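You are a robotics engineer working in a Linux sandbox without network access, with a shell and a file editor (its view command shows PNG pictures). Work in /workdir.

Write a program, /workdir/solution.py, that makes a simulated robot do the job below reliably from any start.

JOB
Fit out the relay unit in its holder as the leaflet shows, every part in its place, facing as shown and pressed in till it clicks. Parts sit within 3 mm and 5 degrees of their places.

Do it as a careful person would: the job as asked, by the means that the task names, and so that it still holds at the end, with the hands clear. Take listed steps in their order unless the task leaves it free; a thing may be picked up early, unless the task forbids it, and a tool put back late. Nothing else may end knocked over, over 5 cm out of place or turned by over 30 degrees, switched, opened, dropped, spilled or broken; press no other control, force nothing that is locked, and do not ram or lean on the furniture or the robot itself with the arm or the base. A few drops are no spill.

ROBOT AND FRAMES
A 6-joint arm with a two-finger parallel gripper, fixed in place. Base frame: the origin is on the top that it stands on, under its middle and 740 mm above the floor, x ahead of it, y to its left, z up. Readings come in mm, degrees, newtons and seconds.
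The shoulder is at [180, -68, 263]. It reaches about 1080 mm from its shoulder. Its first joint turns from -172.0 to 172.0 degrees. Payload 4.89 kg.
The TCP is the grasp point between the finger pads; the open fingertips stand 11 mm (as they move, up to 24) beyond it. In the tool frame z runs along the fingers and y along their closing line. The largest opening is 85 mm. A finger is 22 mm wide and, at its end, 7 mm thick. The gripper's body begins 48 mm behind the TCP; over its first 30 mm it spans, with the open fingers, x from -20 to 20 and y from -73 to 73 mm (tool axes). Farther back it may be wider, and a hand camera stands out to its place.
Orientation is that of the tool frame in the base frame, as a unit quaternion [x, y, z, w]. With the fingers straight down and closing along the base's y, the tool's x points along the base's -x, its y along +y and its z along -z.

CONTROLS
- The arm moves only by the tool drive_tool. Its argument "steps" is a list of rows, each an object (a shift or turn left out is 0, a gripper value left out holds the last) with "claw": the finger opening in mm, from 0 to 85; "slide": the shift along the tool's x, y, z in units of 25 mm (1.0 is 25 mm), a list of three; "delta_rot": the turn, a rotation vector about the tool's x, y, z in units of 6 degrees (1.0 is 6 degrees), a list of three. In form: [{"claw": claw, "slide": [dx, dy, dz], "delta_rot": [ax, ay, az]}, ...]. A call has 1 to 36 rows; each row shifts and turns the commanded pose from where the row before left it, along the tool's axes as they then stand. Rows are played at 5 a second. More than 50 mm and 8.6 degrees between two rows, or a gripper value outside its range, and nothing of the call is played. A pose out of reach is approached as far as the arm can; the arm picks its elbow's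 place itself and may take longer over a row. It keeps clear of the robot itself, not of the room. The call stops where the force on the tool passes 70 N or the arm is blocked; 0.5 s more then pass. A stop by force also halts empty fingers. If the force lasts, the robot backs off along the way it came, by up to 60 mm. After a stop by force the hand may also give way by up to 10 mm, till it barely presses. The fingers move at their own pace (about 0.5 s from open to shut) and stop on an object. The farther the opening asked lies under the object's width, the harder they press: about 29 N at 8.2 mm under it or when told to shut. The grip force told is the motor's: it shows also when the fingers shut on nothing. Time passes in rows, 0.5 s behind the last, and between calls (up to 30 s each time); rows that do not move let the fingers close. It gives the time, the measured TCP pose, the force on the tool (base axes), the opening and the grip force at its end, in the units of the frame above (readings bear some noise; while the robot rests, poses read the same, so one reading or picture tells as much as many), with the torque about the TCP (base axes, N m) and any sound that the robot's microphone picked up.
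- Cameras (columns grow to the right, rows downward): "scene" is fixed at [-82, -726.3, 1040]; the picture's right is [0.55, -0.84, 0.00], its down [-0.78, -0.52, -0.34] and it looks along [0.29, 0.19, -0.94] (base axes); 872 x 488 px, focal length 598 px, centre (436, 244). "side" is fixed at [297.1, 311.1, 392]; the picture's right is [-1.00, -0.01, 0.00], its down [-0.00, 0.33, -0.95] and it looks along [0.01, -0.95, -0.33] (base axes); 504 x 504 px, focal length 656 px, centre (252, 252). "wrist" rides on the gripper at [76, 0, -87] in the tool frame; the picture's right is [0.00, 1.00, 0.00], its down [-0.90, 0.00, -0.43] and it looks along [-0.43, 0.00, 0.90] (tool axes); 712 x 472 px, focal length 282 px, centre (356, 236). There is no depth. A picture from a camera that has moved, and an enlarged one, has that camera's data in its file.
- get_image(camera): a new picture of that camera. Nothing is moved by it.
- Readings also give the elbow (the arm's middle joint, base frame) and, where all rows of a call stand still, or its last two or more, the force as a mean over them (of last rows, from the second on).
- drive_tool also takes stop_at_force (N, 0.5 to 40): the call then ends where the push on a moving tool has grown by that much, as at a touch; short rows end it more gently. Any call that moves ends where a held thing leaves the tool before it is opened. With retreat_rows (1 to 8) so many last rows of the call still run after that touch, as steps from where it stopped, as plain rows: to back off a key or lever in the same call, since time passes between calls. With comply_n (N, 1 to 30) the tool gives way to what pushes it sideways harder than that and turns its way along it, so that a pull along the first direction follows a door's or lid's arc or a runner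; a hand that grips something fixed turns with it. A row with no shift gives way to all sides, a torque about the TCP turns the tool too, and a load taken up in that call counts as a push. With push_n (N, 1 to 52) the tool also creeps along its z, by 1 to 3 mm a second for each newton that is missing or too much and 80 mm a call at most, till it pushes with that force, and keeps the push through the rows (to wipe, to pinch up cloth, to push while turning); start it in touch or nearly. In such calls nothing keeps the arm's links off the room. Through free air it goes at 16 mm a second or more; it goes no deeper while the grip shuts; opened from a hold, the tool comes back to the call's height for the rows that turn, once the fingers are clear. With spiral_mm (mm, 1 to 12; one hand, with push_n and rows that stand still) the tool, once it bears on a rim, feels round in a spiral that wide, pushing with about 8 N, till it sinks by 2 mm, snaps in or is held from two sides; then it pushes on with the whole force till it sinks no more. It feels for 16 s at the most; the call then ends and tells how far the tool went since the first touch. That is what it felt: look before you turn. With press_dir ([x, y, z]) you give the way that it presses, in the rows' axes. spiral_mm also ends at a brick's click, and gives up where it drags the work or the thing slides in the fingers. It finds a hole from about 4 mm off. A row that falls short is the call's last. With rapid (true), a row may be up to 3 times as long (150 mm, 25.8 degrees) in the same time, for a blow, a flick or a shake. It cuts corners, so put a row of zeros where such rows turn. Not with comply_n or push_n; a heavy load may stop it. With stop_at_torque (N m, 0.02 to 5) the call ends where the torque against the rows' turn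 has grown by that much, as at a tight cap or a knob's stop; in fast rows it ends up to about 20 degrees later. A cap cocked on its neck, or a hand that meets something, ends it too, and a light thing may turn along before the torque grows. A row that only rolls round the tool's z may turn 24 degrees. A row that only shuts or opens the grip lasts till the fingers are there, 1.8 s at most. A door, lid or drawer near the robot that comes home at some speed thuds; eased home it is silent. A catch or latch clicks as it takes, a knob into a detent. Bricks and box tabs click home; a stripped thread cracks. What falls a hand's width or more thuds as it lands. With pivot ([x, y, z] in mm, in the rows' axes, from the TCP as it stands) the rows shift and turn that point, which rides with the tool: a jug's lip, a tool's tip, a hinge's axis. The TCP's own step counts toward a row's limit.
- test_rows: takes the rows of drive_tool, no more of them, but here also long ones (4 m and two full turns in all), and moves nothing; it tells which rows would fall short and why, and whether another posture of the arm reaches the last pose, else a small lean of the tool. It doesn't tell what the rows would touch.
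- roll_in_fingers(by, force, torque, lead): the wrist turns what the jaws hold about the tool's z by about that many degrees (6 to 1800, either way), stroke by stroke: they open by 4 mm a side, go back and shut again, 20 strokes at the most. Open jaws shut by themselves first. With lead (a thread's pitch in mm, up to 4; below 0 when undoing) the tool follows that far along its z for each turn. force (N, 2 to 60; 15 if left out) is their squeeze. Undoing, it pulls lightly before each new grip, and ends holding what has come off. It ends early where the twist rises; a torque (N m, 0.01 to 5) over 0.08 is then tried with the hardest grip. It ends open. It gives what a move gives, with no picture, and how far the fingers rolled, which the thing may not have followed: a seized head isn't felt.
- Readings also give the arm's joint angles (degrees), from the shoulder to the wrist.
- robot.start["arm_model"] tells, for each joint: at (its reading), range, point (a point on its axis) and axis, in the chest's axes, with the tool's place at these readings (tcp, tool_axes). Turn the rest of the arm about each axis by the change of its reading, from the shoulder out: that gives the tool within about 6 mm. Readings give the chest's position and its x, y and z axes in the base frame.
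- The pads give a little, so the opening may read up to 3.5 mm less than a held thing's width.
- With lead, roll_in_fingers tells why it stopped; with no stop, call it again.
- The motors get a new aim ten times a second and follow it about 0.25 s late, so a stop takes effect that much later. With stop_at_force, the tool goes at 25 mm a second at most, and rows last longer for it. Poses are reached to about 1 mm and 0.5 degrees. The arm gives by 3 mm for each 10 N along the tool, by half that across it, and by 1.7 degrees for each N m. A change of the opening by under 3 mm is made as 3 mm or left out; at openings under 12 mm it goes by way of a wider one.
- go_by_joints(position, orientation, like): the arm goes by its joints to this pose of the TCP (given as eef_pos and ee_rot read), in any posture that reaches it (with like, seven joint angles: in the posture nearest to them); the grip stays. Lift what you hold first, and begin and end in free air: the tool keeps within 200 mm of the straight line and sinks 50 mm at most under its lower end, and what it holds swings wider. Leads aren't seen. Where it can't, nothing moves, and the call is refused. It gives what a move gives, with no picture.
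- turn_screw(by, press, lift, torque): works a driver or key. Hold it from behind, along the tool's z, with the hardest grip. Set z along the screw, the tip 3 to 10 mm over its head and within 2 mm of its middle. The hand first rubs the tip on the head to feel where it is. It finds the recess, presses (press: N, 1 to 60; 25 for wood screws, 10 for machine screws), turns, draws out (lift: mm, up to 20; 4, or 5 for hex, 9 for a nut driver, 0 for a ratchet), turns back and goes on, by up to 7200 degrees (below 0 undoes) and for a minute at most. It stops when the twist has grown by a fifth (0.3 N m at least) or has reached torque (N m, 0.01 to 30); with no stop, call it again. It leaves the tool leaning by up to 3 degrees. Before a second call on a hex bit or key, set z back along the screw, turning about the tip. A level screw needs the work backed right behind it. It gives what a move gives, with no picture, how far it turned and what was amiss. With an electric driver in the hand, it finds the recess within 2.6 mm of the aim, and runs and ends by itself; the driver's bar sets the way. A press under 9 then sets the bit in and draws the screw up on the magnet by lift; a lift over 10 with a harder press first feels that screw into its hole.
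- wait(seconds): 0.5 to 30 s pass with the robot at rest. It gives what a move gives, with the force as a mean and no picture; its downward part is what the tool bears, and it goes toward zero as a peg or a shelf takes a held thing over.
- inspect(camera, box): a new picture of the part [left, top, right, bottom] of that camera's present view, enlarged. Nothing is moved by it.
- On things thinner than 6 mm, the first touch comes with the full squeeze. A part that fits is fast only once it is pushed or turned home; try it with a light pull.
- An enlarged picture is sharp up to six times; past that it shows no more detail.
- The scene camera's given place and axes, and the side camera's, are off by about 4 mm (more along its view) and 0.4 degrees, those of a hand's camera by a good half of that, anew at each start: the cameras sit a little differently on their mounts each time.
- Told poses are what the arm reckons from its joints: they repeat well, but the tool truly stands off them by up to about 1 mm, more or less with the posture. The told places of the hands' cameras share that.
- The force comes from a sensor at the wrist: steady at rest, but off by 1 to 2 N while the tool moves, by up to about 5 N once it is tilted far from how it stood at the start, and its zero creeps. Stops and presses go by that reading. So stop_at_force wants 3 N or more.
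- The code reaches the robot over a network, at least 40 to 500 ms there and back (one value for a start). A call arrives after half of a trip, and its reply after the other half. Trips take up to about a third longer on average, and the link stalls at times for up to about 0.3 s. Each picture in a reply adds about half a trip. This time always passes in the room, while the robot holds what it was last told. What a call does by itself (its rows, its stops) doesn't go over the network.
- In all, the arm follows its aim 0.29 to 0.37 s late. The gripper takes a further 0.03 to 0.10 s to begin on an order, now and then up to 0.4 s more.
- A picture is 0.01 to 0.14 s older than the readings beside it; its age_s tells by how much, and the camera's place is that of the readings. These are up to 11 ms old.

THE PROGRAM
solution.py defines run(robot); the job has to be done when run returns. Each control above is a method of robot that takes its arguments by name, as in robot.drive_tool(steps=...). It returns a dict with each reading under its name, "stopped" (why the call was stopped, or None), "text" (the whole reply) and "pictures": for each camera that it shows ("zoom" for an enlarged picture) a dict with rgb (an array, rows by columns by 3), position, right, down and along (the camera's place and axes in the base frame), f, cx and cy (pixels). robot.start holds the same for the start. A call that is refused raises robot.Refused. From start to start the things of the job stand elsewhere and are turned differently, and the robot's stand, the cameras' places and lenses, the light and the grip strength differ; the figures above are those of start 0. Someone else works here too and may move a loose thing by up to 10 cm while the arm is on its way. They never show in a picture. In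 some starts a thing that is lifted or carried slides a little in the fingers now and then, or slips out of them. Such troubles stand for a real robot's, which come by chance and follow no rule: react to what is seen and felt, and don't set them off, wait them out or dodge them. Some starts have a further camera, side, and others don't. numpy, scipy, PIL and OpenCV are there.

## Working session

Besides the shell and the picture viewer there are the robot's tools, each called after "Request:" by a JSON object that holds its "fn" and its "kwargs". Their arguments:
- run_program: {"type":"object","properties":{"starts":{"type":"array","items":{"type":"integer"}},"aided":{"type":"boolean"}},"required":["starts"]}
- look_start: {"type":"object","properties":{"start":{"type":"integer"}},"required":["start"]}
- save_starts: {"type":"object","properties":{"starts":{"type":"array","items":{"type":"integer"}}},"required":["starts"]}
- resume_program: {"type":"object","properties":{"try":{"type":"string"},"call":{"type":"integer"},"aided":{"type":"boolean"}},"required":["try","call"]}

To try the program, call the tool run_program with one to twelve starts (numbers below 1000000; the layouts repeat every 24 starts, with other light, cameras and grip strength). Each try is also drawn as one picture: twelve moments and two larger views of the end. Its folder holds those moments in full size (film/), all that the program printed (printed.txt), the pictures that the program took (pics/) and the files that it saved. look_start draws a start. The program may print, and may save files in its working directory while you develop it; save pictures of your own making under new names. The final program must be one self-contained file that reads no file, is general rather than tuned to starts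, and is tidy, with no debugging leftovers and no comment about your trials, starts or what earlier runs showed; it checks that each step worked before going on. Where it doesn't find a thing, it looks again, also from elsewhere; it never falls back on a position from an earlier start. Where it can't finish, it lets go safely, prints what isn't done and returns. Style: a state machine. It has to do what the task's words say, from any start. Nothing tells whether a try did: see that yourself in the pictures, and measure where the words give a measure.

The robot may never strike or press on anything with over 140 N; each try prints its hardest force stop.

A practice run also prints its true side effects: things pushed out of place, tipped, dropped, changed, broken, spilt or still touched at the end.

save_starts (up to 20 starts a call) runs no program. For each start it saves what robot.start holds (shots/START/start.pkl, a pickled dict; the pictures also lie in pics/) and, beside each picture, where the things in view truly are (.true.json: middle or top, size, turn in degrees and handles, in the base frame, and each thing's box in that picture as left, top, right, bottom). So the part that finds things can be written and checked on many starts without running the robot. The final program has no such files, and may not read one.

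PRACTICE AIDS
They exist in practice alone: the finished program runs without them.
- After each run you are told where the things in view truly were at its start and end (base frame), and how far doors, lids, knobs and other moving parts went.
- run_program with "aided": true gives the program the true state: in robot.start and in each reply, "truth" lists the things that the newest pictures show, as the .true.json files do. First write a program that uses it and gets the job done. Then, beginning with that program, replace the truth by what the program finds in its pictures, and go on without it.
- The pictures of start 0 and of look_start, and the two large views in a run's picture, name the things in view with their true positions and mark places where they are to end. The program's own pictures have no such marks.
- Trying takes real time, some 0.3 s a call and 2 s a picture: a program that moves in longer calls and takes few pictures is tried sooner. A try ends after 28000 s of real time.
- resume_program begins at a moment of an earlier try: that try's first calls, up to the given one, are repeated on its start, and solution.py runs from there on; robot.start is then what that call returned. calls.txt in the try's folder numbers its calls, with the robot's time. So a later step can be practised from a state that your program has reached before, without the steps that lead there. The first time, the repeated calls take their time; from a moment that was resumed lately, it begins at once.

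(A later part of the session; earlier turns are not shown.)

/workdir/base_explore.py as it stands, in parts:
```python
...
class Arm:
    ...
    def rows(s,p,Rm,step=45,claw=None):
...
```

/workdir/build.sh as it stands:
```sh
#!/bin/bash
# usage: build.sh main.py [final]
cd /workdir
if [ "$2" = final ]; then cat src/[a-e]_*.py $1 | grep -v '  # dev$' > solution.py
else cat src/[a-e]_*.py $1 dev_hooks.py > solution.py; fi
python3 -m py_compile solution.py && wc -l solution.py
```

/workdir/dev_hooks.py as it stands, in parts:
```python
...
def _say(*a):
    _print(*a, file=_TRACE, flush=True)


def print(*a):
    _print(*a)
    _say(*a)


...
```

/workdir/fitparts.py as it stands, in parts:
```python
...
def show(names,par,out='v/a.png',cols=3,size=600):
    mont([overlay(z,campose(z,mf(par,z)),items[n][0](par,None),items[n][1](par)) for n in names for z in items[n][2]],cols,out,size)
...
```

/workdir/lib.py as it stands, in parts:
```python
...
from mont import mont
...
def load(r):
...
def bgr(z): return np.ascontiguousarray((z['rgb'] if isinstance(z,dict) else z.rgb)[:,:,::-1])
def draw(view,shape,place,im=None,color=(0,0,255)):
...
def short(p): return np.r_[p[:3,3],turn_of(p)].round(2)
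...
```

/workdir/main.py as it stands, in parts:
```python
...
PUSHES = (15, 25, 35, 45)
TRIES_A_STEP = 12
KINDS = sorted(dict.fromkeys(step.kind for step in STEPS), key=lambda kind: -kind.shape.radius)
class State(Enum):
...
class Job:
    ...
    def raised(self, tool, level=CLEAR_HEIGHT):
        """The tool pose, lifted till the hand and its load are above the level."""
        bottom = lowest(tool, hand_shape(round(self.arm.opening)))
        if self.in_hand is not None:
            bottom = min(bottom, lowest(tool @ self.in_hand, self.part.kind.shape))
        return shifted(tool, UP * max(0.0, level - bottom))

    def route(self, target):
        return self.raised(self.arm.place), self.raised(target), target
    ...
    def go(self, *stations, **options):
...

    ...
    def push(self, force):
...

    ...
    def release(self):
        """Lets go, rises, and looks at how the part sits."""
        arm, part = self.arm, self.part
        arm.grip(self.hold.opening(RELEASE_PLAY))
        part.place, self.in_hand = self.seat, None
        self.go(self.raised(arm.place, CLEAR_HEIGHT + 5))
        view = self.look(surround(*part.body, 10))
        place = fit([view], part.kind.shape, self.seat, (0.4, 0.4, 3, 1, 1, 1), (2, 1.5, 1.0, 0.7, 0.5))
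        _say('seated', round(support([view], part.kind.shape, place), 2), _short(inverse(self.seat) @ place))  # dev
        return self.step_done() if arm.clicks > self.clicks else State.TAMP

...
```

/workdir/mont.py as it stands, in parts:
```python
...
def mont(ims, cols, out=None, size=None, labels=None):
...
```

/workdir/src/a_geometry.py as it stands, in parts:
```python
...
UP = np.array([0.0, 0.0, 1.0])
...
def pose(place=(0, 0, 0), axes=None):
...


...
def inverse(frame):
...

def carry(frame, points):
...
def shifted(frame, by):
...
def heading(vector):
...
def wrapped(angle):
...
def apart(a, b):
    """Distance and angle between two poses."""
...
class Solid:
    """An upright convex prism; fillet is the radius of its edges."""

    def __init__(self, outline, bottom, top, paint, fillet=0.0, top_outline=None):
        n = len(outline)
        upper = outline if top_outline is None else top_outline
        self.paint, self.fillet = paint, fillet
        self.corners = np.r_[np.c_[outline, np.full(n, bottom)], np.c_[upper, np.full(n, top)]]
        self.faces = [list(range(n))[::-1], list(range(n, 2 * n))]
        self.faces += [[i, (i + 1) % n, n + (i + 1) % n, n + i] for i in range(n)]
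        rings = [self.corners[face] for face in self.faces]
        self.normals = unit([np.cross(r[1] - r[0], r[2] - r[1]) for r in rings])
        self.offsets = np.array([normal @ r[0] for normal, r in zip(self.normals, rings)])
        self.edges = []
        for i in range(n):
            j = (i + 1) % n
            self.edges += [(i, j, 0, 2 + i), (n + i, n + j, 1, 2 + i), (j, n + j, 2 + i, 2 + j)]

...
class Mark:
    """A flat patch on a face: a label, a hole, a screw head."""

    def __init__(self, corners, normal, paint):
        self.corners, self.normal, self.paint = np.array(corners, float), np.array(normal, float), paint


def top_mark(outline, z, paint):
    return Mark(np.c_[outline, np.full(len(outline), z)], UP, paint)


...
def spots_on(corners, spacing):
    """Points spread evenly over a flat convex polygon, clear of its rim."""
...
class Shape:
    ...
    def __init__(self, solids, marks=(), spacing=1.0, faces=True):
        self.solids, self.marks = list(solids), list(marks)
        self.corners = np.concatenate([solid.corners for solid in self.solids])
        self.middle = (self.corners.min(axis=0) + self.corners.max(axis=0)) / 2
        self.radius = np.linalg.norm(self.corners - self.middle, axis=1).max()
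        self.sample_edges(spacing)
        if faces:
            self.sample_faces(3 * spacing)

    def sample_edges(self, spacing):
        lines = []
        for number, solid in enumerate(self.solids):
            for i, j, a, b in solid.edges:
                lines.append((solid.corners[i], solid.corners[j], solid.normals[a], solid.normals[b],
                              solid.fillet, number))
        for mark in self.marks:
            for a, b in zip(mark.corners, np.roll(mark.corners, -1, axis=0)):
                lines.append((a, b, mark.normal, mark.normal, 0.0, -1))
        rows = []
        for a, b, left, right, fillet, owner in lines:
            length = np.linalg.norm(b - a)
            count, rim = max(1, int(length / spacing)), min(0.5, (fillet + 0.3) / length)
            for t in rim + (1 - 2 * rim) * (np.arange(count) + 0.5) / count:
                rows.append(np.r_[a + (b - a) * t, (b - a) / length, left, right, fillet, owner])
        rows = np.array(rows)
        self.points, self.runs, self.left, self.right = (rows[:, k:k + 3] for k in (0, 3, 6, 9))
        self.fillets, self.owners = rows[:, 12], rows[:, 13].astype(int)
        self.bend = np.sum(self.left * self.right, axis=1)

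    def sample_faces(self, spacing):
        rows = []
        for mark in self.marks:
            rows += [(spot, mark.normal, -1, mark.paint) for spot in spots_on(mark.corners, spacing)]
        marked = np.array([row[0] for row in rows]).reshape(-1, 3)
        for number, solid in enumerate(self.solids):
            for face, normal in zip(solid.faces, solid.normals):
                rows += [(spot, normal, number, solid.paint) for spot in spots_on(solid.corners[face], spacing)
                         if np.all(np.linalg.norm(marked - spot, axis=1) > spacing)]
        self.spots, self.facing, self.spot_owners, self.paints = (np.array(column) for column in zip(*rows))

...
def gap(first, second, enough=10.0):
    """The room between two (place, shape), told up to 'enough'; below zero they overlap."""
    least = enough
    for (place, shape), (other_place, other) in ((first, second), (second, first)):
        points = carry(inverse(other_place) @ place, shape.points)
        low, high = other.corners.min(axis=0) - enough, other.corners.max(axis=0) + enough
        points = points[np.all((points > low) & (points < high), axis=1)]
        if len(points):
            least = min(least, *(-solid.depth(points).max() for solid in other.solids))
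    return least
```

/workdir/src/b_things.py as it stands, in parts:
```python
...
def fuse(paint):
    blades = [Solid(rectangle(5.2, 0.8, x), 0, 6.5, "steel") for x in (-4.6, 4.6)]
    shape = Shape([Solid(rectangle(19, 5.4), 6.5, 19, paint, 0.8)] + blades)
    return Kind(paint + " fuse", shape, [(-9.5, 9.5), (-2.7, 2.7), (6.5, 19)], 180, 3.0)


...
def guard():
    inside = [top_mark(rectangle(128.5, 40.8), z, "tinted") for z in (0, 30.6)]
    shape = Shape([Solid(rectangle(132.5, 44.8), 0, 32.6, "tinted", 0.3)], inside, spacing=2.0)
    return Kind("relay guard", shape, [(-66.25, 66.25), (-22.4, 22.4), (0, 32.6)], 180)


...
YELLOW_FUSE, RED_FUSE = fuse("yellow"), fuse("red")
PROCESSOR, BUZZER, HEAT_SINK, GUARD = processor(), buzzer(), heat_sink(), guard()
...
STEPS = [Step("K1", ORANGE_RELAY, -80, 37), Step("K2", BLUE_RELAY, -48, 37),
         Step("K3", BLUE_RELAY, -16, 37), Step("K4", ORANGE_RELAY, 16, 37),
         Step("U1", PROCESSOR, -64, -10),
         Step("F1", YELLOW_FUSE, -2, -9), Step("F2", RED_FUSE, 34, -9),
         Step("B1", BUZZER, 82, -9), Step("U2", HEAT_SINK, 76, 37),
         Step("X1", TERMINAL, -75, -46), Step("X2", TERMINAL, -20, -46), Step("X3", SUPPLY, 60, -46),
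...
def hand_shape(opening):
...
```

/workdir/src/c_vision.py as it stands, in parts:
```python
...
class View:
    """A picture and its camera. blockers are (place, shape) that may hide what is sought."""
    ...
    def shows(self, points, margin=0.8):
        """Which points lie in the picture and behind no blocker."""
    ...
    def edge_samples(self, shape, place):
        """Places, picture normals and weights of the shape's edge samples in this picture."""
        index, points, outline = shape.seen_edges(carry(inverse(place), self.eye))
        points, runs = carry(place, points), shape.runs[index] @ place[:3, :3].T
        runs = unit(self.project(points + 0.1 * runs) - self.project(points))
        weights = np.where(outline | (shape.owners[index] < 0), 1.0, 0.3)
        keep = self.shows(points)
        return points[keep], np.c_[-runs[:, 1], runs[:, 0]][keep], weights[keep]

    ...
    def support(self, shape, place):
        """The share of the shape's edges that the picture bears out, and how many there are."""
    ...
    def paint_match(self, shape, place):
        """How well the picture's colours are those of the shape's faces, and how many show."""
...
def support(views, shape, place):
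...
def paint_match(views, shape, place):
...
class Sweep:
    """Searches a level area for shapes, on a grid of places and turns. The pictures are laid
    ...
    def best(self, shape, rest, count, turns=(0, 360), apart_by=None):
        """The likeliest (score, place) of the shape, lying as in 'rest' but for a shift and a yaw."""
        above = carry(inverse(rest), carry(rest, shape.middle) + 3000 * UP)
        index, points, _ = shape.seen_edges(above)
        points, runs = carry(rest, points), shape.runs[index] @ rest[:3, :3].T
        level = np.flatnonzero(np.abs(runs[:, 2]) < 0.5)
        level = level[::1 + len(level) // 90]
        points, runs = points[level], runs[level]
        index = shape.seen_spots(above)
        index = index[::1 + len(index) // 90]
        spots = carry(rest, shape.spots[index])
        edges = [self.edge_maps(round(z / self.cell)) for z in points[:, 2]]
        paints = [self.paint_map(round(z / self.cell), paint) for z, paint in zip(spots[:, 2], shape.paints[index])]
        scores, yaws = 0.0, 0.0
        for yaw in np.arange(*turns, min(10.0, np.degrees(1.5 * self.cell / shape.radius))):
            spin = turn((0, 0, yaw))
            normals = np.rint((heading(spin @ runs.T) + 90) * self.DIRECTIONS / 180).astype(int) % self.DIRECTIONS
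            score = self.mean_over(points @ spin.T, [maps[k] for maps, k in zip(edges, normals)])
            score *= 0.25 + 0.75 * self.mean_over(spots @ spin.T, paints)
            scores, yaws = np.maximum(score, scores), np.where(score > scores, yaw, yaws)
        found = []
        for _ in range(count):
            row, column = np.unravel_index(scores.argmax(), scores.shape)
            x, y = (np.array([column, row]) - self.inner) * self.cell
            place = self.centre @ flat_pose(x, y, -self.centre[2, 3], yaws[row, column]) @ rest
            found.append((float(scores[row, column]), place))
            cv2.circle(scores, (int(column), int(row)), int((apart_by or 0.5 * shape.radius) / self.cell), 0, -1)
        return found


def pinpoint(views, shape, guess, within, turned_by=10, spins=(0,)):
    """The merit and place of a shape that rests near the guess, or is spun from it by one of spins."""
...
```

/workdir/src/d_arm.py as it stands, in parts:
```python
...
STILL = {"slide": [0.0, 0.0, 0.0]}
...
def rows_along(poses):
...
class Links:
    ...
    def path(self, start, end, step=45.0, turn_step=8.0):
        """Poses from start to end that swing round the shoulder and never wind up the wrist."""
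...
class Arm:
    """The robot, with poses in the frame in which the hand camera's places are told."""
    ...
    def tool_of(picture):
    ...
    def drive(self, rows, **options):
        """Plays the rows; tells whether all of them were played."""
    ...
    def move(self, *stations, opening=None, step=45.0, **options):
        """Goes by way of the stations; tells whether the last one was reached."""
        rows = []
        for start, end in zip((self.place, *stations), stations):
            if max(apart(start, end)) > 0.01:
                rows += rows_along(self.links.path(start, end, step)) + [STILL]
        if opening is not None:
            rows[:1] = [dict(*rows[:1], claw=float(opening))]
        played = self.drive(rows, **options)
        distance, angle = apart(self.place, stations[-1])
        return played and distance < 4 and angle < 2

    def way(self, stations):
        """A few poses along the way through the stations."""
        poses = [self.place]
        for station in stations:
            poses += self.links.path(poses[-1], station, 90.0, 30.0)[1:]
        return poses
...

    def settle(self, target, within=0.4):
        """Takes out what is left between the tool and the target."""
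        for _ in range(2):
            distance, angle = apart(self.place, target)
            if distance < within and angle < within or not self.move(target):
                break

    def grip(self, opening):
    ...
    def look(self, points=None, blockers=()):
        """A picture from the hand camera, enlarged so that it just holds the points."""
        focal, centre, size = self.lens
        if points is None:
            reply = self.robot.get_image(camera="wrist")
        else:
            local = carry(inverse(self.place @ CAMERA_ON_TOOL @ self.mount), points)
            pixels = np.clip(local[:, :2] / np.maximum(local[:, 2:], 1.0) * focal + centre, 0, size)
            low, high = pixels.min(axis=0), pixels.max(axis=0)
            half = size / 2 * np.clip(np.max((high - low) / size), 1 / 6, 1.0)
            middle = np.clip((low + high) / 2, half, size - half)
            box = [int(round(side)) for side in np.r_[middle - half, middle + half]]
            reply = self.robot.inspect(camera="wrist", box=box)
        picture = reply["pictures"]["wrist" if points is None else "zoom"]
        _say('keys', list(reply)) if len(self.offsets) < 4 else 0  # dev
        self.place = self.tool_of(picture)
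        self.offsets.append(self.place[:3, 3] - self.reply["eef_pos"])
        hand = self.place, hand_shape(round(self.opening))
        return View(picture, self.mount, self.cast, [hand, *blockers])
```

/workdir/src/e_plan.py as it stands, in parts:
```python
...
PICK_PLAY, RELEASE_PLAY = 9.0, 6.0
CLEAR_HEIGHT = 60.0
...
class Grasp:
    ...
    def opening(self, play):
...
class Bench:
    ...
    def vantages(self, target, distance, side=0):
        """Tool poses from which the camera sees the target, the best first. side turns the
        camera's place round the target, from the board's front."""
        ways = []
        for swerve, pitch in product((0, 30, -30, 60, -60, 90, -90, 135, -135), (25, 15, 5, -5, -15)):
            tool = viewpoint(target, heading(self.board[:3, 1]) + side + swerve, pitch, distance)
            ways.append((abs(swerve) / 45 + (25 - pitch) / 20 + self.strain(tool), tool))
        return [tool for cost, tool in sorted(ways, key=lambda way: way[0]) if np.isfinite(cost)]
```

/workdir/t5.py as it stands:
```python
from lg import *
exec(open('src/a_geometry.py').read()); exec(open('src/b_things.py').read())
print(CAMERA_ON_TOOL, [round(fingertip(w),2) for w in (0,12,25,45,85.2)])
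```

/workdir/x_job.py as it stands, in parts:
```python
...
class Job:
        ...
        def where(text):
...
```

```bash
cd /workdir; python3 - <<'E'
p='src/a_geometry.py'; s=open(p).read()
s=s.replace("points = carry(inverse(other_place) @ place, shape.points)","points = carry(inverse(other_place) @ place, np.r_[shape.points, shape.cores])")
s=s.replace("        self.middle = (self.corners.min","        self.cores = np.array([solid.corners.mean(axis=0) for solid in self.solids])\n        self.middle = (self.corners.min")
open(p,'w').write(s)
p='src/d_arm.py'; s=open(p).read()
s=s.replace("        _say('keys', list(reply)) if len(self.offsets) < 4 else 0  # dev\n","")
open(p,'w').write(s)
E
cat >> lib.py <<'E'
def view_of(z,blockers=()): return View(z,z.get('mount'),z.get('cast',(0,0)),[(Arm.tool_of(z),hand_shape(round(z.get('opening',12)))),*blockers])
def true_places(z,name): return [t for t in (z.get('truth') or []) if t['name']==name]
E
cat > t16.py <<'E'
from lib import *
ims=[]
for r in ('013_start1','013_start2'):
    L=load(r)
    for z,kinds in ((L[8],(YELLOW_FUSE,RED_FUSE)),(L[9],(GUARD,))):
        v=view_of(z); im=bgr(v)
        for k in kinds:
            t=true_places(z,'blade fuse' if k is not GUARD else 'relay guard')[0]
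            sw=Sweep([v],pose((*t['centre'][:2],0)),(70,70),2,75)
            for sc,rough in sw.best(k.shape,shifted(k.upright,4*UP),1):
                m,p=pinpoint([v],k.shape,rough,9,spins=(0,180))
                print(r,k.name,round(sc,2),round(m,2),round(support([v],k.shape,p),2),round(paint_match([v],k.shape,p),2),short(p))
                draw(v,k.shape,p,im)
        ims.append(im)
mont(ims,2,'v/a.png',800)
E
python3 t16.py
```

```text
013_start1 yellow fuse 0.89 0.57 0.76 0.67 [ 219.1  -895.65    7.09    0.04   -0.02  -89.47]
013_start1 red fuse 0.86 0.56 0.73 0.69 [ 218.83 -845.56    6.97    0.     -0.06  -89.38]
013_start1 relay guard 0.58 0.48 0.51 0.93 [ 303.7  -273.9     3.9    -0.43    0.14  -70.2 ]
013_start2 yellow fuse 0.88 0.62 0.81 0.68 [ 221.05 -887.14    7.13    0.09    0.1   -85.54]
013_start2 red fuse 0.91 0.56 0.71 0.71 [ 216.65 -837.29    6.95    0.05   -0.02   94.98]
013_start2 relay guard 0.48 0.38 0.39 0.95 [ 341.62 -307.48    3.4     0.19    0.12   77.18]
```

View /workdir/v/a.png

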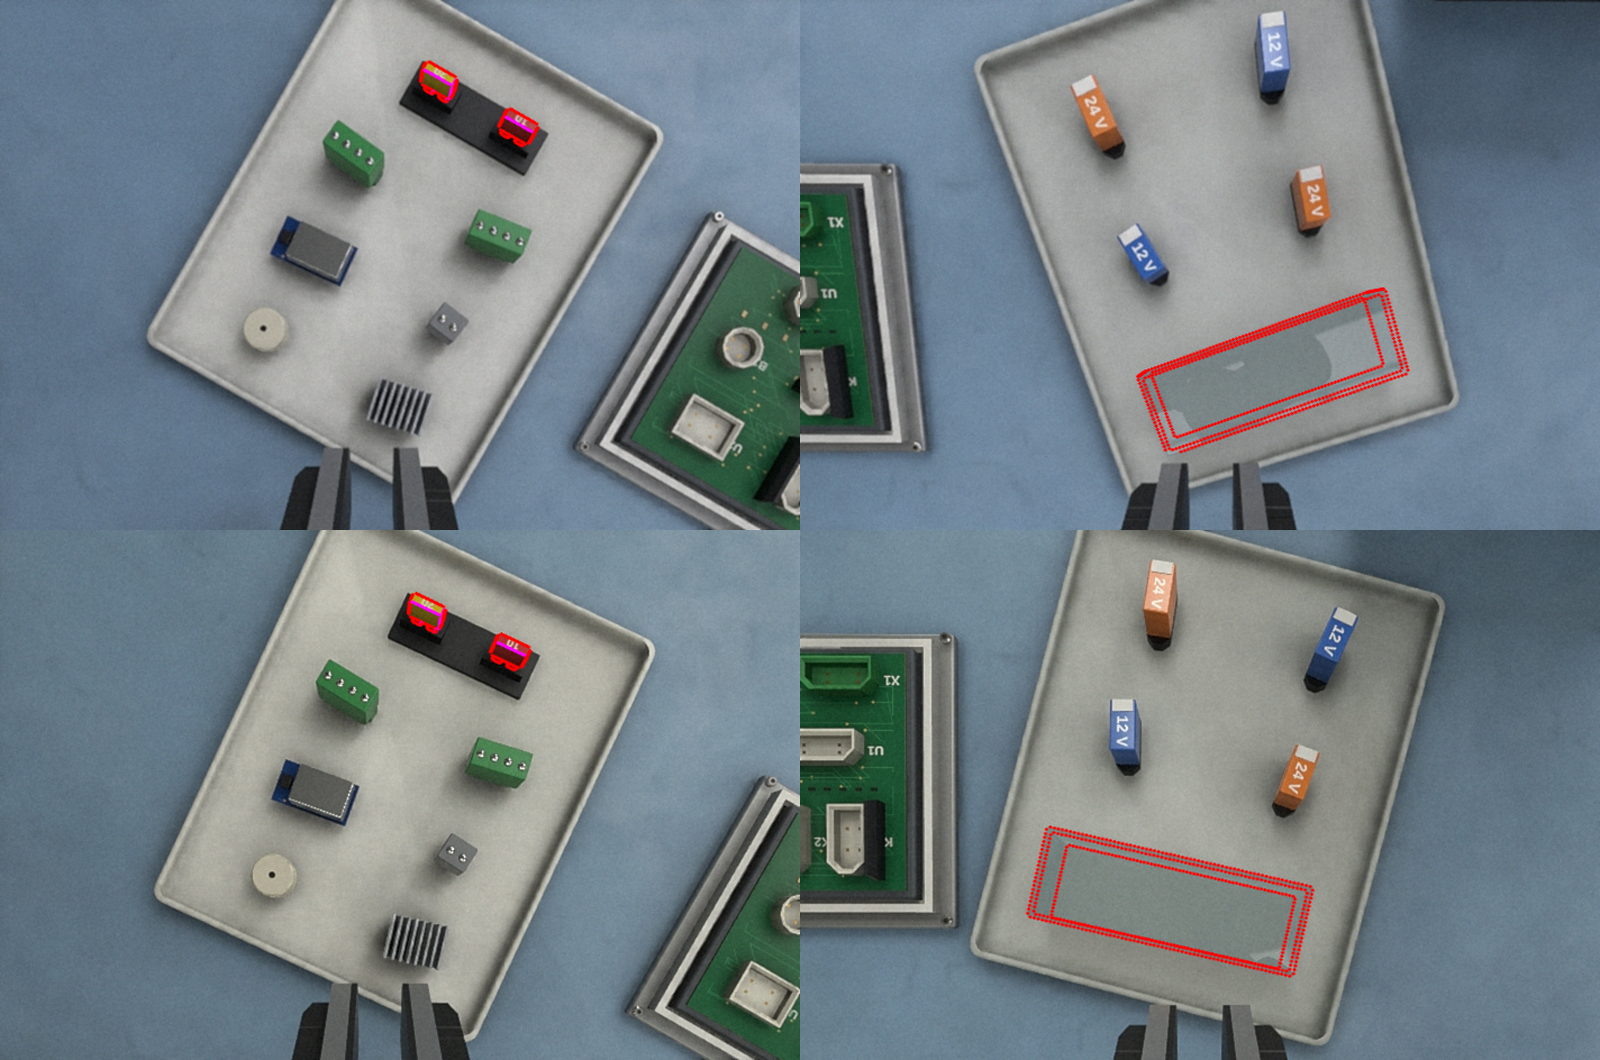

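```bash
cd /workdir; python3 - <<'E'
p='src/a_geometry.py'; s=open(p).read()
s=s.replace('''    """An upright convex prism; fillet is the radius of its edges."""

    def __init__(self, outline, bottom, top, paint, fillet=0.0, top_outline=None):''','''    """An upright convex prism; fillet is the radius of its edges. A faint one seldom shows."""

    def __init__(self, outline, bottom, top, paint, fillet=0.0, top_outline=None, faint=False):''')
s=s.replace("self.paint, self.fillet = paint, fillet","self.paint, self.fillet, self.faint = paint, fillet, faint")
s=s.replace('''    def __init__(self, corners, normal, paint):
        self.corners, self.normal, self.paint = np.array(corners, float), np.array(normal, float), paint
''','''    def __init__(self, corners, normal, paint, faint=False):
        self.corners, self.normal = np.array(corners, float), np.array(normal, float)
        self.paint, self.faint = paint, faint
''')
s=s.replace('''def top_mark(outline, z, paint):
    return Mark(np.c_[outline, np.full(len(outline), z)], UP, paint)''','''def top_mark(outline, z, paint, faint=False):
    return Mark(np.c_[outline, np.full(len(outline), z)], UP, paint, faint)''')
s=s.replace("solid.fillet, number))","(solid.fillet, number, solid.faint)))").replace("mark.normal, mark.normal, 0.0, -1))","mark.normal, mark.normal, (0.0, -1, mark.faint)))")
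s=s.replace("for a, b, left, right, fillet, owner in lines:","for a, b, left, right, traits in lines:").replace("(fillet + 0.3) / length","(traits[0] + 0.3) / length").replace("left, right, fillet, owner])","left, right, traits])")
s=s.replace("self.fillets, self.owners = rows[:, 12], rows[:, 13].astype(int)","self.fillets, self.owners, self.faint = rows[:, 12], rows[:, 13].astype(int), rows[:, 14] > 0")
s=s.replace("for spot in spots_on(mark.corners, spacing)]","for spot in spots_on(mark.corners, spacing)\n                     if not mark.faint]")
s=s.replace("if np.all(np.linalg.norm(marked - spot, axis=1) > spacing)]","if not solid.faint and np.all(np.linalg.norm(marked - spot, axis=1) > spacing)]")
open(p,'w').write(s)
p='src/b_things.py'; s=open(p).read()
s=s.replace('0, 6.5, "steel") for x','0, 6.5, "steel", faint=True) for x').replace('z, "tinted") for z','z, "tinted", faint=True) for z')
open(p,'w').write(s)
p='src/c_vision.py'; s=open(p).read()
s=s.replace("weights = np.where(outline | (shape.owners[index] < 0), 1.0, 0.3)","weights = np.where(outline | (shape.owners[index] < 0), 1.0, 0.3) * np.where(shape.faint[index], 0.2, 1.0)")
s=s.replace("level = np.flatnonzero(np.abs(runs[:, 2]) < 0.5)","level = np.flatnonzero((np.abs(runs[:, 2]) < 0.5) & ~shape.faint[index])")
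open(p,'w').write(s)
p='src/d_arm.py'; s=open(p).read()
s=s.replace('''        played = self.drive(rows, **options)
        distance, angle = apart(self.place, stations[-1])
        return played and distance < 4 and angle < 2
''','''        played = self.drive(rows, **options)
        if played and not self.is_at(stations[-1], 2.5):
            played = self.drive(rows_along(self.links.path(self.place, stations[-1], step)) + [STILL], **options)
        return played and self.is_at(stations[-1], 4.0)

    def is_at(self, target, within):
        distance, angle = apart(self.place, target)
        return distance < within and angle < 0.8 * within
''')
s=s.replace('''            distance, angle = apart(self.place, target)
            if distance < within and angle < within or not self.move(target):
                break
''','''            if self.is_at(target, within) or not self.move(target):
                break
''').replace("within=0.4","within=0.5")
open(p,'w').write(s)
p='main.py'; s=open(p).read()
s=s.replace('''        arm, part = self.arm, self.part
        arm.grip(self.hold.opening(RELEASE_PLAY))
        part.place, self.in_hand = self.seat, None
        self.go(self.raised(arm.place, CLEAR_HEIGHT + 5))
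''','''        arm, part = self.arm, self.part
        self.push(2)
        arm.grip(self.hold.opening(RELEASE_PLAY))
        part.place, self.in_hand = self.seat, None
        arm.move(self.raised(arm.place, CLEAR_HEIGHT + 5))
''')
s=s.replace('''        self.go(self.raised(arm.place, CLEAR_HEIGHT + 5))
        if arm.clicks''','''        arm.move(self.raised(arm.place, CLEAR_HEIGHT + 5))
        if arm.clicks''')
s=s.replace('''        if self.in_hand is not None:
            self.arm.drive([STILL] * 3)
''','''        if self.in_hand is not None:
            self.arm.drive([STILL] * 3)
            if self.arm.clicks > self.clicks:
                return State.RELEASE
''').replace("TRIES_A_STEP = 12","TRIES_A_STEP = 6")
open(p,'w').write(s)
p='src/e_plan.py'; s=open(p).read()
s=s.replace("abs(swerve) / 45 + (25 - pitch) / 20","abs(swerve) / 25 + (25 - pitch) / 20")
open(p,'w').write(s)
E
python3 t16.py; ./build.sh main.py
```

```text
013_start1 yellow fuse 0.89 0.8 0.87 0.9 [ 219.1  -895.66    7.09    0.04   -0.02  -89.46]
013_start1 red fuse 0.86 0.79 0.85 0.91 [ 218.84 -845.5     6.98    0.03   -0.02  -89.5 ]
013_start1 relay guard 0.72 0.7 0.75 0.92 [ 303.7  -273.87    3.6    -0.13   -0.09  -70.21]
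013_start2 yellow fuse 0.88 0.85 0.92 0.89 [ 221.06 -887.21    7.14    0.06   -0.07   94.48]
013_start2 red fuse 0.91 0.78 0.84 0.92 [ 216.65 -837.29    6.94    0.05   -0.02   95.  ]
013_start2 relay guard 0.69 0.63 0.65 0.94 [ 341.89 -307.15    4.29    0.23    0.03   77.13]
1498 solution.py
```

Request:
{"fn": "run_program", "kwargs": {"starts": [1,2], "aided": true}}

```text
start 1: the program ran to its end; ended at 400 s after 298 calls; force stops 0; side effects: unit terminal is still touched; picture: runs/014_start1/film.png
truly, at the start (base frame, mm): power relay middle [177.0, -361.0, 18.0], turned -66.0 degrees; power relay middle [149.0, -276.0, 18.0], turned -82.0 degrees; power relay middle [243.0, -340.0, 18.0], turned -58.0 degrees; power relay middle [216.0, -254.0, 18.0], turned -77.0 degrees; blade fuse middle [218.0, -845.0, 17.0], turned -90.0 degrees; blade fuse middle [218.0, -895.0, 17.0], turned -90.0 degrees; terminal block middle [276.0, -825.0, 16.0], turned -82.0 degrees; terminal block middle [276.0, -915.0, 16.0], turned -96.0 degrees; supply block middle [331.0, -825.0, 16.0], turned -98.0 degrees; processor module middle [331.0, -910.0, 13.0], turned -85.0 degrees; heat sink middle [383.0, -825.0, 17.0], turned -78.0 degrees; buzzer middle [383.0, -910.0, 14.0], turned -90.0 degrees; relay guard middle [303.0, -274.0, 21.0], turned -70.0 degrees; relay unit middle [273.0, -600.0, 18.0], turned -90.0 degrees; relay kit tray middle [234.0, -296.0, 6.0], turned -72.0 degrees
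truly, at the end (base frame, mm): power relay middle [310.0, -520.0, 34.0], turned -90.0 degrees; power relay middle [310.0, -584.0, 34.0], turned -90.0 degrees; power relay middle [310.0, -552.0, 34.0], turned -89.0 degrees; power relay middle [310.0, -616.0, 34.0], turned -90.0 degrees; blade fuse middle [264.0, -635.0, 30.0], turned -89.0 degrees; blade fuse middle [264.0, -598.0, 30.0], turned -90.0 degrees; terminal block middle [227.0, -526.0, 33.0], turned -89.0 degrees; terminal block middle [226.0, -574.0, 161.0], turned -90.0 degrees; supply block middle [331.0, -825.0, 16.0], turned -98.0 degrees; processor module middle [263.0, -536.0, 29.0], turned -89.0 degrees; heat sink middle [310.0, -676.0, 34.0], turned -90.0 degrees; buzzer middle [264.0, -682.0, 30.0], turned -89.0 degrees; relay guard middle [303.0, -274.0, 21.0], turned -70.0 degrees; relay unit middle [274.0, -600.0, 18.0], turned -90.0 degrees; leaflet middle [533.0, -491.0, 133.0], turned -100.0 degrees; relay kit tray middle [234.0, -296.0, 6.0], turned -72.0 degrees
F1 poorly seen in hand
F1 poorly seen in hand
F2 poorly seen in hand
F2 poorly seen in hand
X2 poorly seen in hand
X2, press: the terminal block didn't enter its socket
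X2, press: the terminal block didn't enter its socket
X2, press: the terminal block didn't enter its socket
X2, press: the terminal block didn't enter its socket
X2, press: the terminal block didn't enter its socket
X2, press: the terminal block didn't enter its socket
Not done: terminal block at X2, supply block at X3, relay guard at rails

start 2: the program ran to its end; ended at 392 s after 289 calls; force stops 0; side effects: none; picture: runs/014_start2/film.png
truly, at the start (base frame, mm): power relay middle [188.0, -313.0, 18.0], turned -99.0 degrees; power relay middle [211.0, -226.0, 18.0], turned -115.0 degrees; power relay middle [255.0, -331.0, 18.0], turned -91.0 degrees; power relay middle [278.0, -244.0, 18.0], turned -110.0 degrees; blade fuse middle [216.0, -837.0, 17.0], turned -85.0 degrees; blade fuse middle [220.0, -887.0, 17.0], turned -85.0 degrees; terminal block middle [272.0, -812.0, 16.0], turned -77.0 degrees; terminal block middle [280.0, -902.0, 16.0], turned -91.0 degrees; supply block middle [327.0, -807.0, 16.0], turned -93.0 degrees; processor module middle [334.0, -892.0, 13.0], turned -80.0 degrees; heat sink middle [379.0, -803.0, 17.0], turned -73.0 degrees; buzzer middle [386.0, -887.0, 14.0], turned -85.0 degrees; relay guard middle [341.0, -307.0, 21.0], turned -103.0 degrees; relay unit middle [273.0, -550.0, 18.0], turned -90.0 degrees; leaflet middle [560.0, -600.0, 133.0], turned -87.0 degrees; relay kit tray middle [272.0, -288.0, 6.0], turned -105.0 degrees
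truly, at the end (base frame, mm): power relay middle [309.0, -470.0, 34.0], turned -90.0 degrees; power relay middle [309.0, -534.0, 34.0], turned -90.0 degrees; power relay middle [309.0, -502.0, 34.0], turned -90.0 degrees; power relay middle [309.0, -566.0, 34.0], turned -90.0 degrees; blade fuse middle [263.0, -584.0, 30.0], turned -90.0 degrees; blade fuse middle [263.0, -548.0, 30.0], turned -90.0 degrees; terminal block middle [226.0, -475.0, 33.0], turned -89.0 degrees; terminal block middle [226.0, -530.0, 33.0], turned -90.0 degrees; supply block middle [226.0, -610.0, 33.0], turned -91.0 degrees; processor module middle [262.0, -486.0, 30.0], turned -89.0 degrees; heat sink middle [309.0, -626.0, 34.0], turned -90.0 degrees; buzzer middle [263.0, -632.0, 30.0], turned -94.0 degrees; relay guard middle [309.0, -518.0, 36.0], turned -90.0 degrees; relay unit middle [273.0, -550.0, 18.0], turned -90.0 degrees; leaflet middle [560.0, -600.0, 133.0], turned -87.0 degrees; relay kit tray middle [272.0, -288.0, 6.0], turned -105.0 degrees
F1 poorly seen in hand
F2 poorly seen in hand
F2 poorly seen in hand
```

```bash
cd /workdir; grep -n "CHOOSE X2" -A62 runs/014_start1/trace.txt | grep -v "test_rows" | cut -d- -f2- | cut -c1-170; grep -E "^(grasp|held|push|tamp|seated)" runs/014_start1/trace.txt | grep -A7 "grasp.*fuse" | cut -c1-140
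```

```text
424:>> CHOOSE X2
grasp terminal block [ 276.51 -915.68    3.48   -0.09   -0.08  -96.65] pitch -10 -10 yaw -97 w 14.9 z [-3.57  0.   35.3 ]
>> APPROACH X2
    [225] drive_tool 10  t306.6 p[276.8, -912.1, 84.2] F[-0.2, 0.6, 0.9] op23.6/0.0  (2.1s)
    [226] pic 60 wrist f1179 (0.9s)
hover 0.91 [-0.08  0.12  0.19 -0.   -0.02  0.99]
>> GRASP X2
    [227] drive_tool 4  t308.6 p[275.9, -912.0, 63.9] F[-0.3, -0.2, 0.3] op23.6/0.0  (1.1s)
    [228] drive_tool 5 {'stop_at_force': 8} t310.6 p[276.1, -911.9, 39.3] F[0.9, 0.7, 0.8] op23.6/0.1  (1.3s)
    [229] pic 61 wrist f1319 (0.9s)
at 0.9 [ 0.22  0.4   0.19 -0.05 -0.07 -0.08] tool off [ 0.09 -0.09 -0.24  0.07  0.03 -0.05]
    [230] drive_tool 3  t312.4 p[276.1, -911.9, 39.5] F[0.9, 0.6, 1.1] op14.8/38.1  (1.5s)
>> CARRY X2
    [231] drive_tool 16  t316.3 p[223.8, -576.7, 95.4] F[-0.2, 1.3, 0.5] op14.8/37.7  (5.1s)
>> ALIGN X2
    [232] pic 62 wrist f797 (1.4s)
held 0.47 0.37 [ 1.64 -0.07 -2.04  0.07  0.24  0.28]
X2 poorly seen in hand
board 0.81 [ 0.2   0.16  0.14 -0.01 -0.01  0.11]
    [233] drive_tool 4  t318.2 p[226.3, -578.6, 65.4] F[0.7, 1.1, 1.0] op14.8/37.8  (2.2s)
    [234] pic 63 wrist f906 (1.1s)
held 0.55 0.44 [ 1.61 -0.09 -1.8  -0.79  1.28  0.24]
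board 0.79 [-0.08 -0.07 -0.21 -0.01  0.01 -0.01]
    [235] drive_tool 2  t319.7 p[227.1, -579.3, 65.0] F[-0.3, 3.9, 5.5] op14.8/38.1  (2.8s)
    [236] drive_tool 2  t320.9 p[227.2, -579.2, 64.9] F[0.2, 7.8, 9.5] op14.8/37.4  (2.1s)
>> PRESS X2
    [237] drive_tool 12 {'stop_at_force': 4} t322.1 p[227.1, -579.3, 64.9] F[-0.2, 2.6, 2.5] op14.8/37.9 stopped in row 3: the force on the tool changed by as much as was
touch [-0.91  0.52 11.55 -0.08  0.25 -0.06]
    [238] drive_tool 5 {'push_n': 15, 'press_dir': [0.2, 0.02, 0.98]} t323.9 p[226.9, -579.2, 64.8] F[-0.5, 9.1, 14.5] op14.8/37.9  (3.5s)
push 15 [-0.83  0.31 11.45 -0.1  -0.07  0.11]
    [239] drive_tool 5 {'push_n': 25, 'press_dir': [0.2, 0.02, 0.98]} t325.6 p[226.8, -579.1, 64.6] F[-0.6, 12.0, 23.9] op14.8/38.1  (3.3s)
push 25 [-0.74  0.21 11.26 -0.11 -0.4   0.19]
X2, press: the terminal block didn't enter its socket
>> RECOVER X2
    [240] drive_tool 3  t327.0 p[226.8, -579.2, 64.6] F[-0.7, 11.7, 23.9] op14.8/37.9  (2.6s)
>> CARRY X2
    [241] drive_tool 4  t328.5 p[226.1, -581.2, 83.3] F[-0.2, 0.2, 0.3] op14.8/38.3  (1.9s)
    [242] drive_tool 2  t329.7 p[226.5, -580.4, 92.3] F[0.7, -0.2, 0.5] op14.8/37.5  (1.1s)
>> ALIGN X2
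    [243] pic 64 wrist f761 (1.0s)
held 0.55 0.45 [ 0.86  0.1  -1.58 -0.39 -2.03 -0.03]
board 0.81 [-0.2   0.27 -0.01 -0.01  0.01 -0.04]
    [244] drive_tool 4  t331.5 p[226.5, -582.3, 65.4] F[-0.3, 1.0, 8.6] op14.8/37.8  (1.9s)
    [245] pic 65 wrist f843 (1.0s)
held 0.62 0.54 [ 0.05  0.16 -0.04  0.12 -1.49 -0.2 ]
board 0.8 [ 0.28 -0.23 -0.08 -0.    0.    0.03]
    [246] drive_tool 2  t333.0 p[226.7, -583.2, 65.8] F[-1.3, 2.1, 15.2] op14.8/37.7  (2.2s)
    [247] drive_tool 2  t334.2 p[226.5, -583.6, 65.9] F[-0.7, 1.5, 23.8] op14.8/37.9  (2.5s)
>> PRESS X2
    [248] drive_tool 14 {'stop_at_force': 4} t335.5 p[226.8, -582.9, 66.0] F[-0.1, 0.3, 3.0] op14.8/38.1 stopped in row 3: the force on the tool changed by as much as was
touch [ 0.37  0.51 14.01  0.24  0.23  0.44]
    [249] drive_tool 5 {'push_n': 15, 'press_dir': [0.14, 0.01, 0.99]} t337.2 p[226.9, -583.1, 66.1] F[2.2, 3.9, 15.9] op14.8/37.8  (3.1s)
push 15 [ 0.44  0.55 14.12  0.15  0.47  0.59]
    [250] drive_tool 5 {'push_n': 25, 'press_dir': [0.13, 0.02, 0.99]} t339.0 p[226.8, -583.1, 66.0] F[1.7, 6.7, 25.2] op14.8/38.1  (3.7s)
push 25 [ 0.48  0.41 14.01  0.07  0.39  0.58]
X2, press: the terminal block didn't enter its socket
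>> RECOVER X2
    [251] drive_tool 3  t340.4 p[226.8, -583.2, 66.0] F[1.5, 6.4, 25.1] op14.8/38.3  (4.1s)
>> CARRY X2
    [252] drive_tool 4  t341.9 p[226.1, -582.1, 81.0] F[-0.1, 0.4, 0.3] op14.8/38.3  (1.8s)
    [253] drive_tool 2  t343.1 p[226.4, -582.1, 91.6] F[-0.2, 0.6, 0.4] op14.8/37.8  (1.1s)
>> ALIGN X2
grasp yellow fuse [ 218.99 -895.63    7.1     0.04   -0.03  -89.21] pitch -5 -5 yaw -89 w 5.4 z [-1.86  0.   34.04]
held 0.22 0.14 [-0.04 -0.02  0.04  0.03 -0.11 -0.12]
held 0.05 0.04 [-0.5   0.   -0.48 -0.   -0.15  0.  ]
push 15 [ 0.64  0.03  2.88  0.26 -0.02  0.33]
seated 0.84 [-0.14 -0.16 -0.34  0.26 -0.27  0.25]
grasp red fuse [ 218.8  -845.57    6.99    0.05   -0.02  -90.5 ] pitch 0 0 yaw -91 w 5.4 z [-0.    0.   32.93]
held 0.4 0.23 [ 0.06  0.15 -0.25 -0.05 -0.31  0.15]
held 0.42 0.28 [ 0.07  0.11 -0.13 -0.04 -0.34  0.19]
push 15 [ 0.22 -0.64 -0.25 -0.15 -0.01  0.23]
seated 0.89 [-0.09 -0.1   0.63  0.03  0.09  0.49]
grasp buzzer [ 383.64 -909.57    3.73    0.1    -0.    -90.42] pitch -15 -15 yaw -90 w 23.0 z [-5.64  0.   33.17]
held 0.85 0.61 [-0.6  -0.35  1.05  0.19 -0.8  -0.04]
held 0.94 0.62 [ 0.15 -0.   -0.27  0.05  0.13  0.09]
```

```bash
cd /workdir; cat > show.py <<'E'
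# show.py run idx... : pictures with the in-hand / place estimate drawn
import sys
from lib import *
L=load(sys.argv[1]); ims=[]; lab=[]
K={s.name:s.kind for s in STEPS}
sel=sys.argv[2:]
idx=[int(a) for a in sel] if sel[0].isdigit() else [i for i,z in enumerate(L) if z.get('step') in sel]
for i in idx[:12]:
    z=L[i]; v=view_of(z); im=bgr(v)
    if z.get('step'):
        k=K[z['step']]
        if z.get('in_hand') is not None: draw(v,k.shape,Arm.tool_of(z)@z['in_hand'],im)
        elif z.get('place') is not None: draw(v,k.shape,z['place'],im)
    ims.append(im); lab.append(f"{i} {z.get('step')} {z.get('tag','')}")
mont(ims,3 if len(ims)>4 else 2,'v/a.png',560,lab)
E
grep "pic " runs/014_start1/trace.txt | wc -l; python3 - <<'E'
import sys; sys.path.insert(0,'/workdir')
from lib import *
L=load('014_start1'); print([(i,z.get('step')) for i,z in enumerate(L) if z.get('step') in ('F1','X2')])
E
python3 show.py 014_start1 37 38 39 67 68 69
```

```text
74
[(35, 'F1'), (36, 'F1'), (37, 'F1'), (38, 'F1'), (39, 'F1'), (60, 'X2'), (61, 'X2'), (62, 'X2'), (63, 'X2'), (64, 'X2'), (65, 'X2'), (66, 'X2'), (67, 'X2'), (68, 'X2'), (69, 'X2'), (70, 'X2'), (71, 'X2'), (72, 'X2'), (73, 'X2')]
```

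View /workdir/v/a.png

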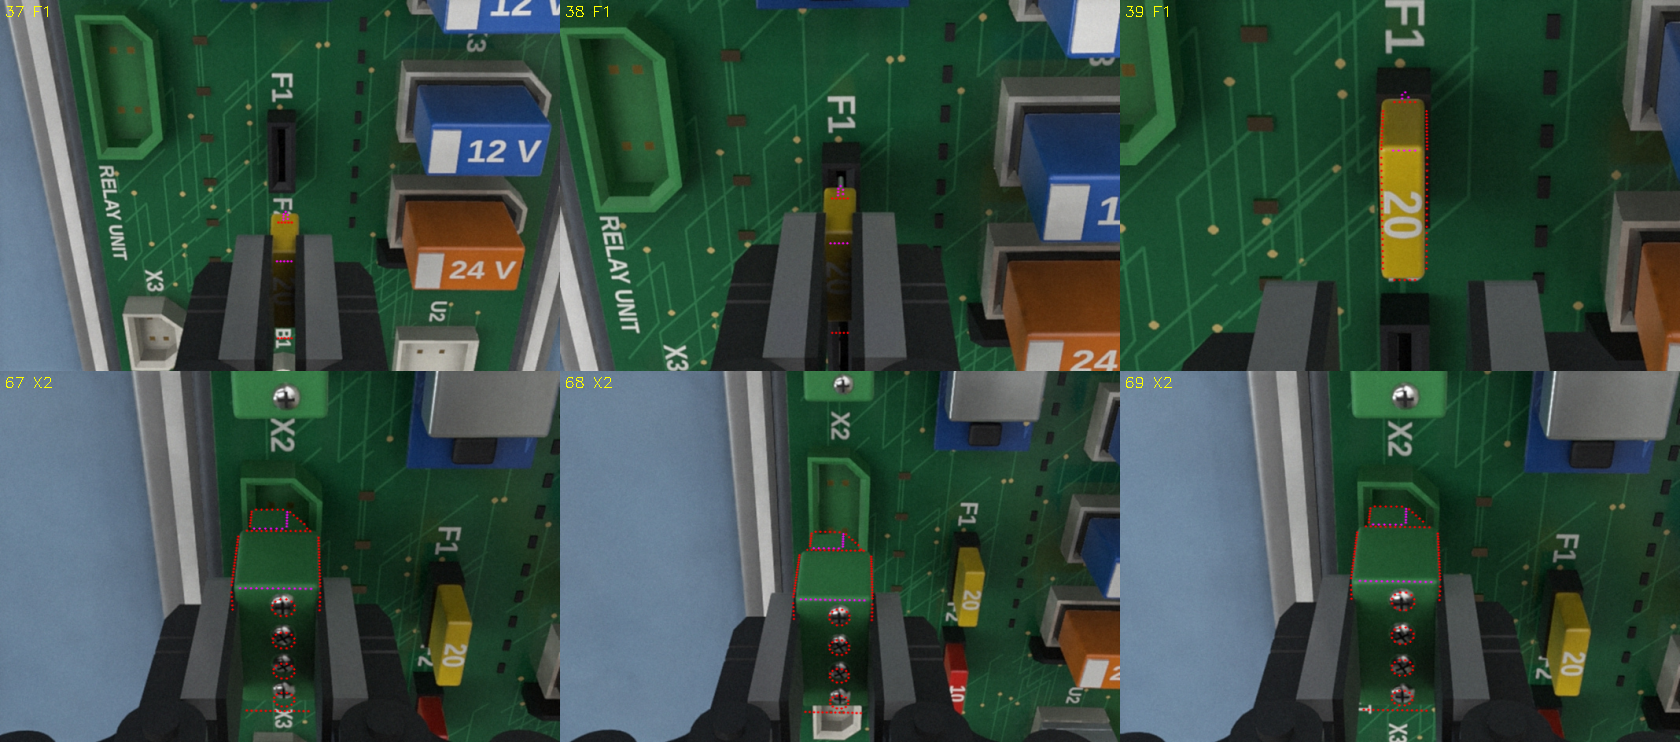

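```bash
cd /workdir; cat > inhand.py <<'E'
import sys
from lib import *
K={s.name:s.kind for s in STEPS}
NAMES={'orange relay':'power relay','blue relay':'power relay','yellow fuse':'blade fuse','red fuse':'blade fuse'}
def truth_of(z,near):
    k=K[z['step']]; ts=true_places(z,NAMES.get(k.name,k.name))
    return min(ts,key=lambda t:np.linalg.norm(np.array(t['centre'])-near)) if ts else None
if __name__=='__main__':
  for r in sys.argv[1:]:
    L=load(r); seen=set()
    for i,z in enumerate(L):
        if z.get('in_hand') is None or not z.get('truth'): continue
        T=Arm.tool_of(z); k=K[z['step']]; est=T@z['in_hand']; c=carry(est,k.shape.middle); t=truth_of(z,c)
        if t is None: print(r,i,z['step'],'no truth'); continue
        d=(np.array(t['centre'])-c)@T[:3,:3]
        if np.abs(d).max()>1.6 or t['tilt']>2: print(r,i,z['step'],'true-est (tool axes)',d.round(1),'tilt',t['tilt'],'dyaw',round(wrapped(t['yaw']-heading(est[:3,0]))), 'op',z['opening'])
E
python3 inhand.py 014_start1 014_start2
```

```text
014_start1 13 K1 true-est (tool axes) [ 1.7  0.5 -0. ] tilt 0 dyaw 0 op 12.8
014_start1 23 K3 true-est (tool axes) [-0.7 -1.3  1.7] tilt 1 dyaw 0 op 24.8
014_start1 32 U1 true-est (tool axes) [ 0.1 -0.5  2.8] tilt 3 dyaw 0 op 20.7
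014_start1 33 U1 true-est (tool axes) [-0.1 -0.6  2.6] tilt 3 dyaw 1 op 20.7
014_start1 37 F1 true-est (tool axes) [-0.1 -1.4  2.7] tilt 0 dyaw 0 op 5.3
014_start1 38 F1 true-est (tool axes) [-0.1 -0.7  2.1] tilt 0 dyaw 0 op 5.3
014_start1 47 B1 true-est (tool axes) [-0.2 -1.8  0.3] tilt 1 dyaw 1 op 22.8
014_start1 62 X2 true-est (tool axes) [ 1.3 -0.7  2.8] tilt 0 dyaw 0 op 14.8
014_start1 63 X2 true-est (tool axes) [-0.6 -1.   4.5] tilt 1 dyaw 0 op 14.8
014_start1 64 X2 true-est (tool axes) [-2.2 -1.3  6.4] tilt 2 dyaw 1 op 14.8
014_start1 65 X2 true-est (tool axes) [-2.5 -1.   7.7] tilt 1 dyaw 1 op 14.8
014_start1 66 X2 true-est (tool axes) [-2.9 -1.1  7.7] tilt 2 dyaw 0 op 14.8
014_start1 67 X2 true-est (tool axes) [-3.2 -1.3  5.9] tilt 2 dyaw 0 op 14.8
014_start1 68 X2 true-est (tool axes) [-2.8 -1.   5.8] tilt 1 dyaw 1 op 14.8
014_start1 69 X2 true-est (tool axes) [-1.4 -0.6  3.3] tilt 1 dyaw 1 op 14.8
014_start1 70 X2 true-est (tool axes) [-0.5 -1.2  2.5] tilt 2 dyaw 1 op 14.8
014_start2 17 K2 true-est (tool axes) [0.4 1.9 0.1] tilt 1 dyaw -1 op 12.8
014_start2 37 F1 true-est (tool axes) [ 0.9 -1.1  2. ] tilt 1 dyaw 0 op 5.3
014_start2 59 X1 true-est (tool axes) [ 1.9 -0.2 -0. ] tilt 1 dyaw 0 op 15.2
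014_start2 64 X2 true-est (tool axes) [ 1.7 -0.4 -0.5] tilt 0 dyaw 0 op 14.7
014_start2 69 X3 true-est (tool axes) [ 2.  -1.4 -0.7] tilt 1 dyaw 1 op 15.2
```

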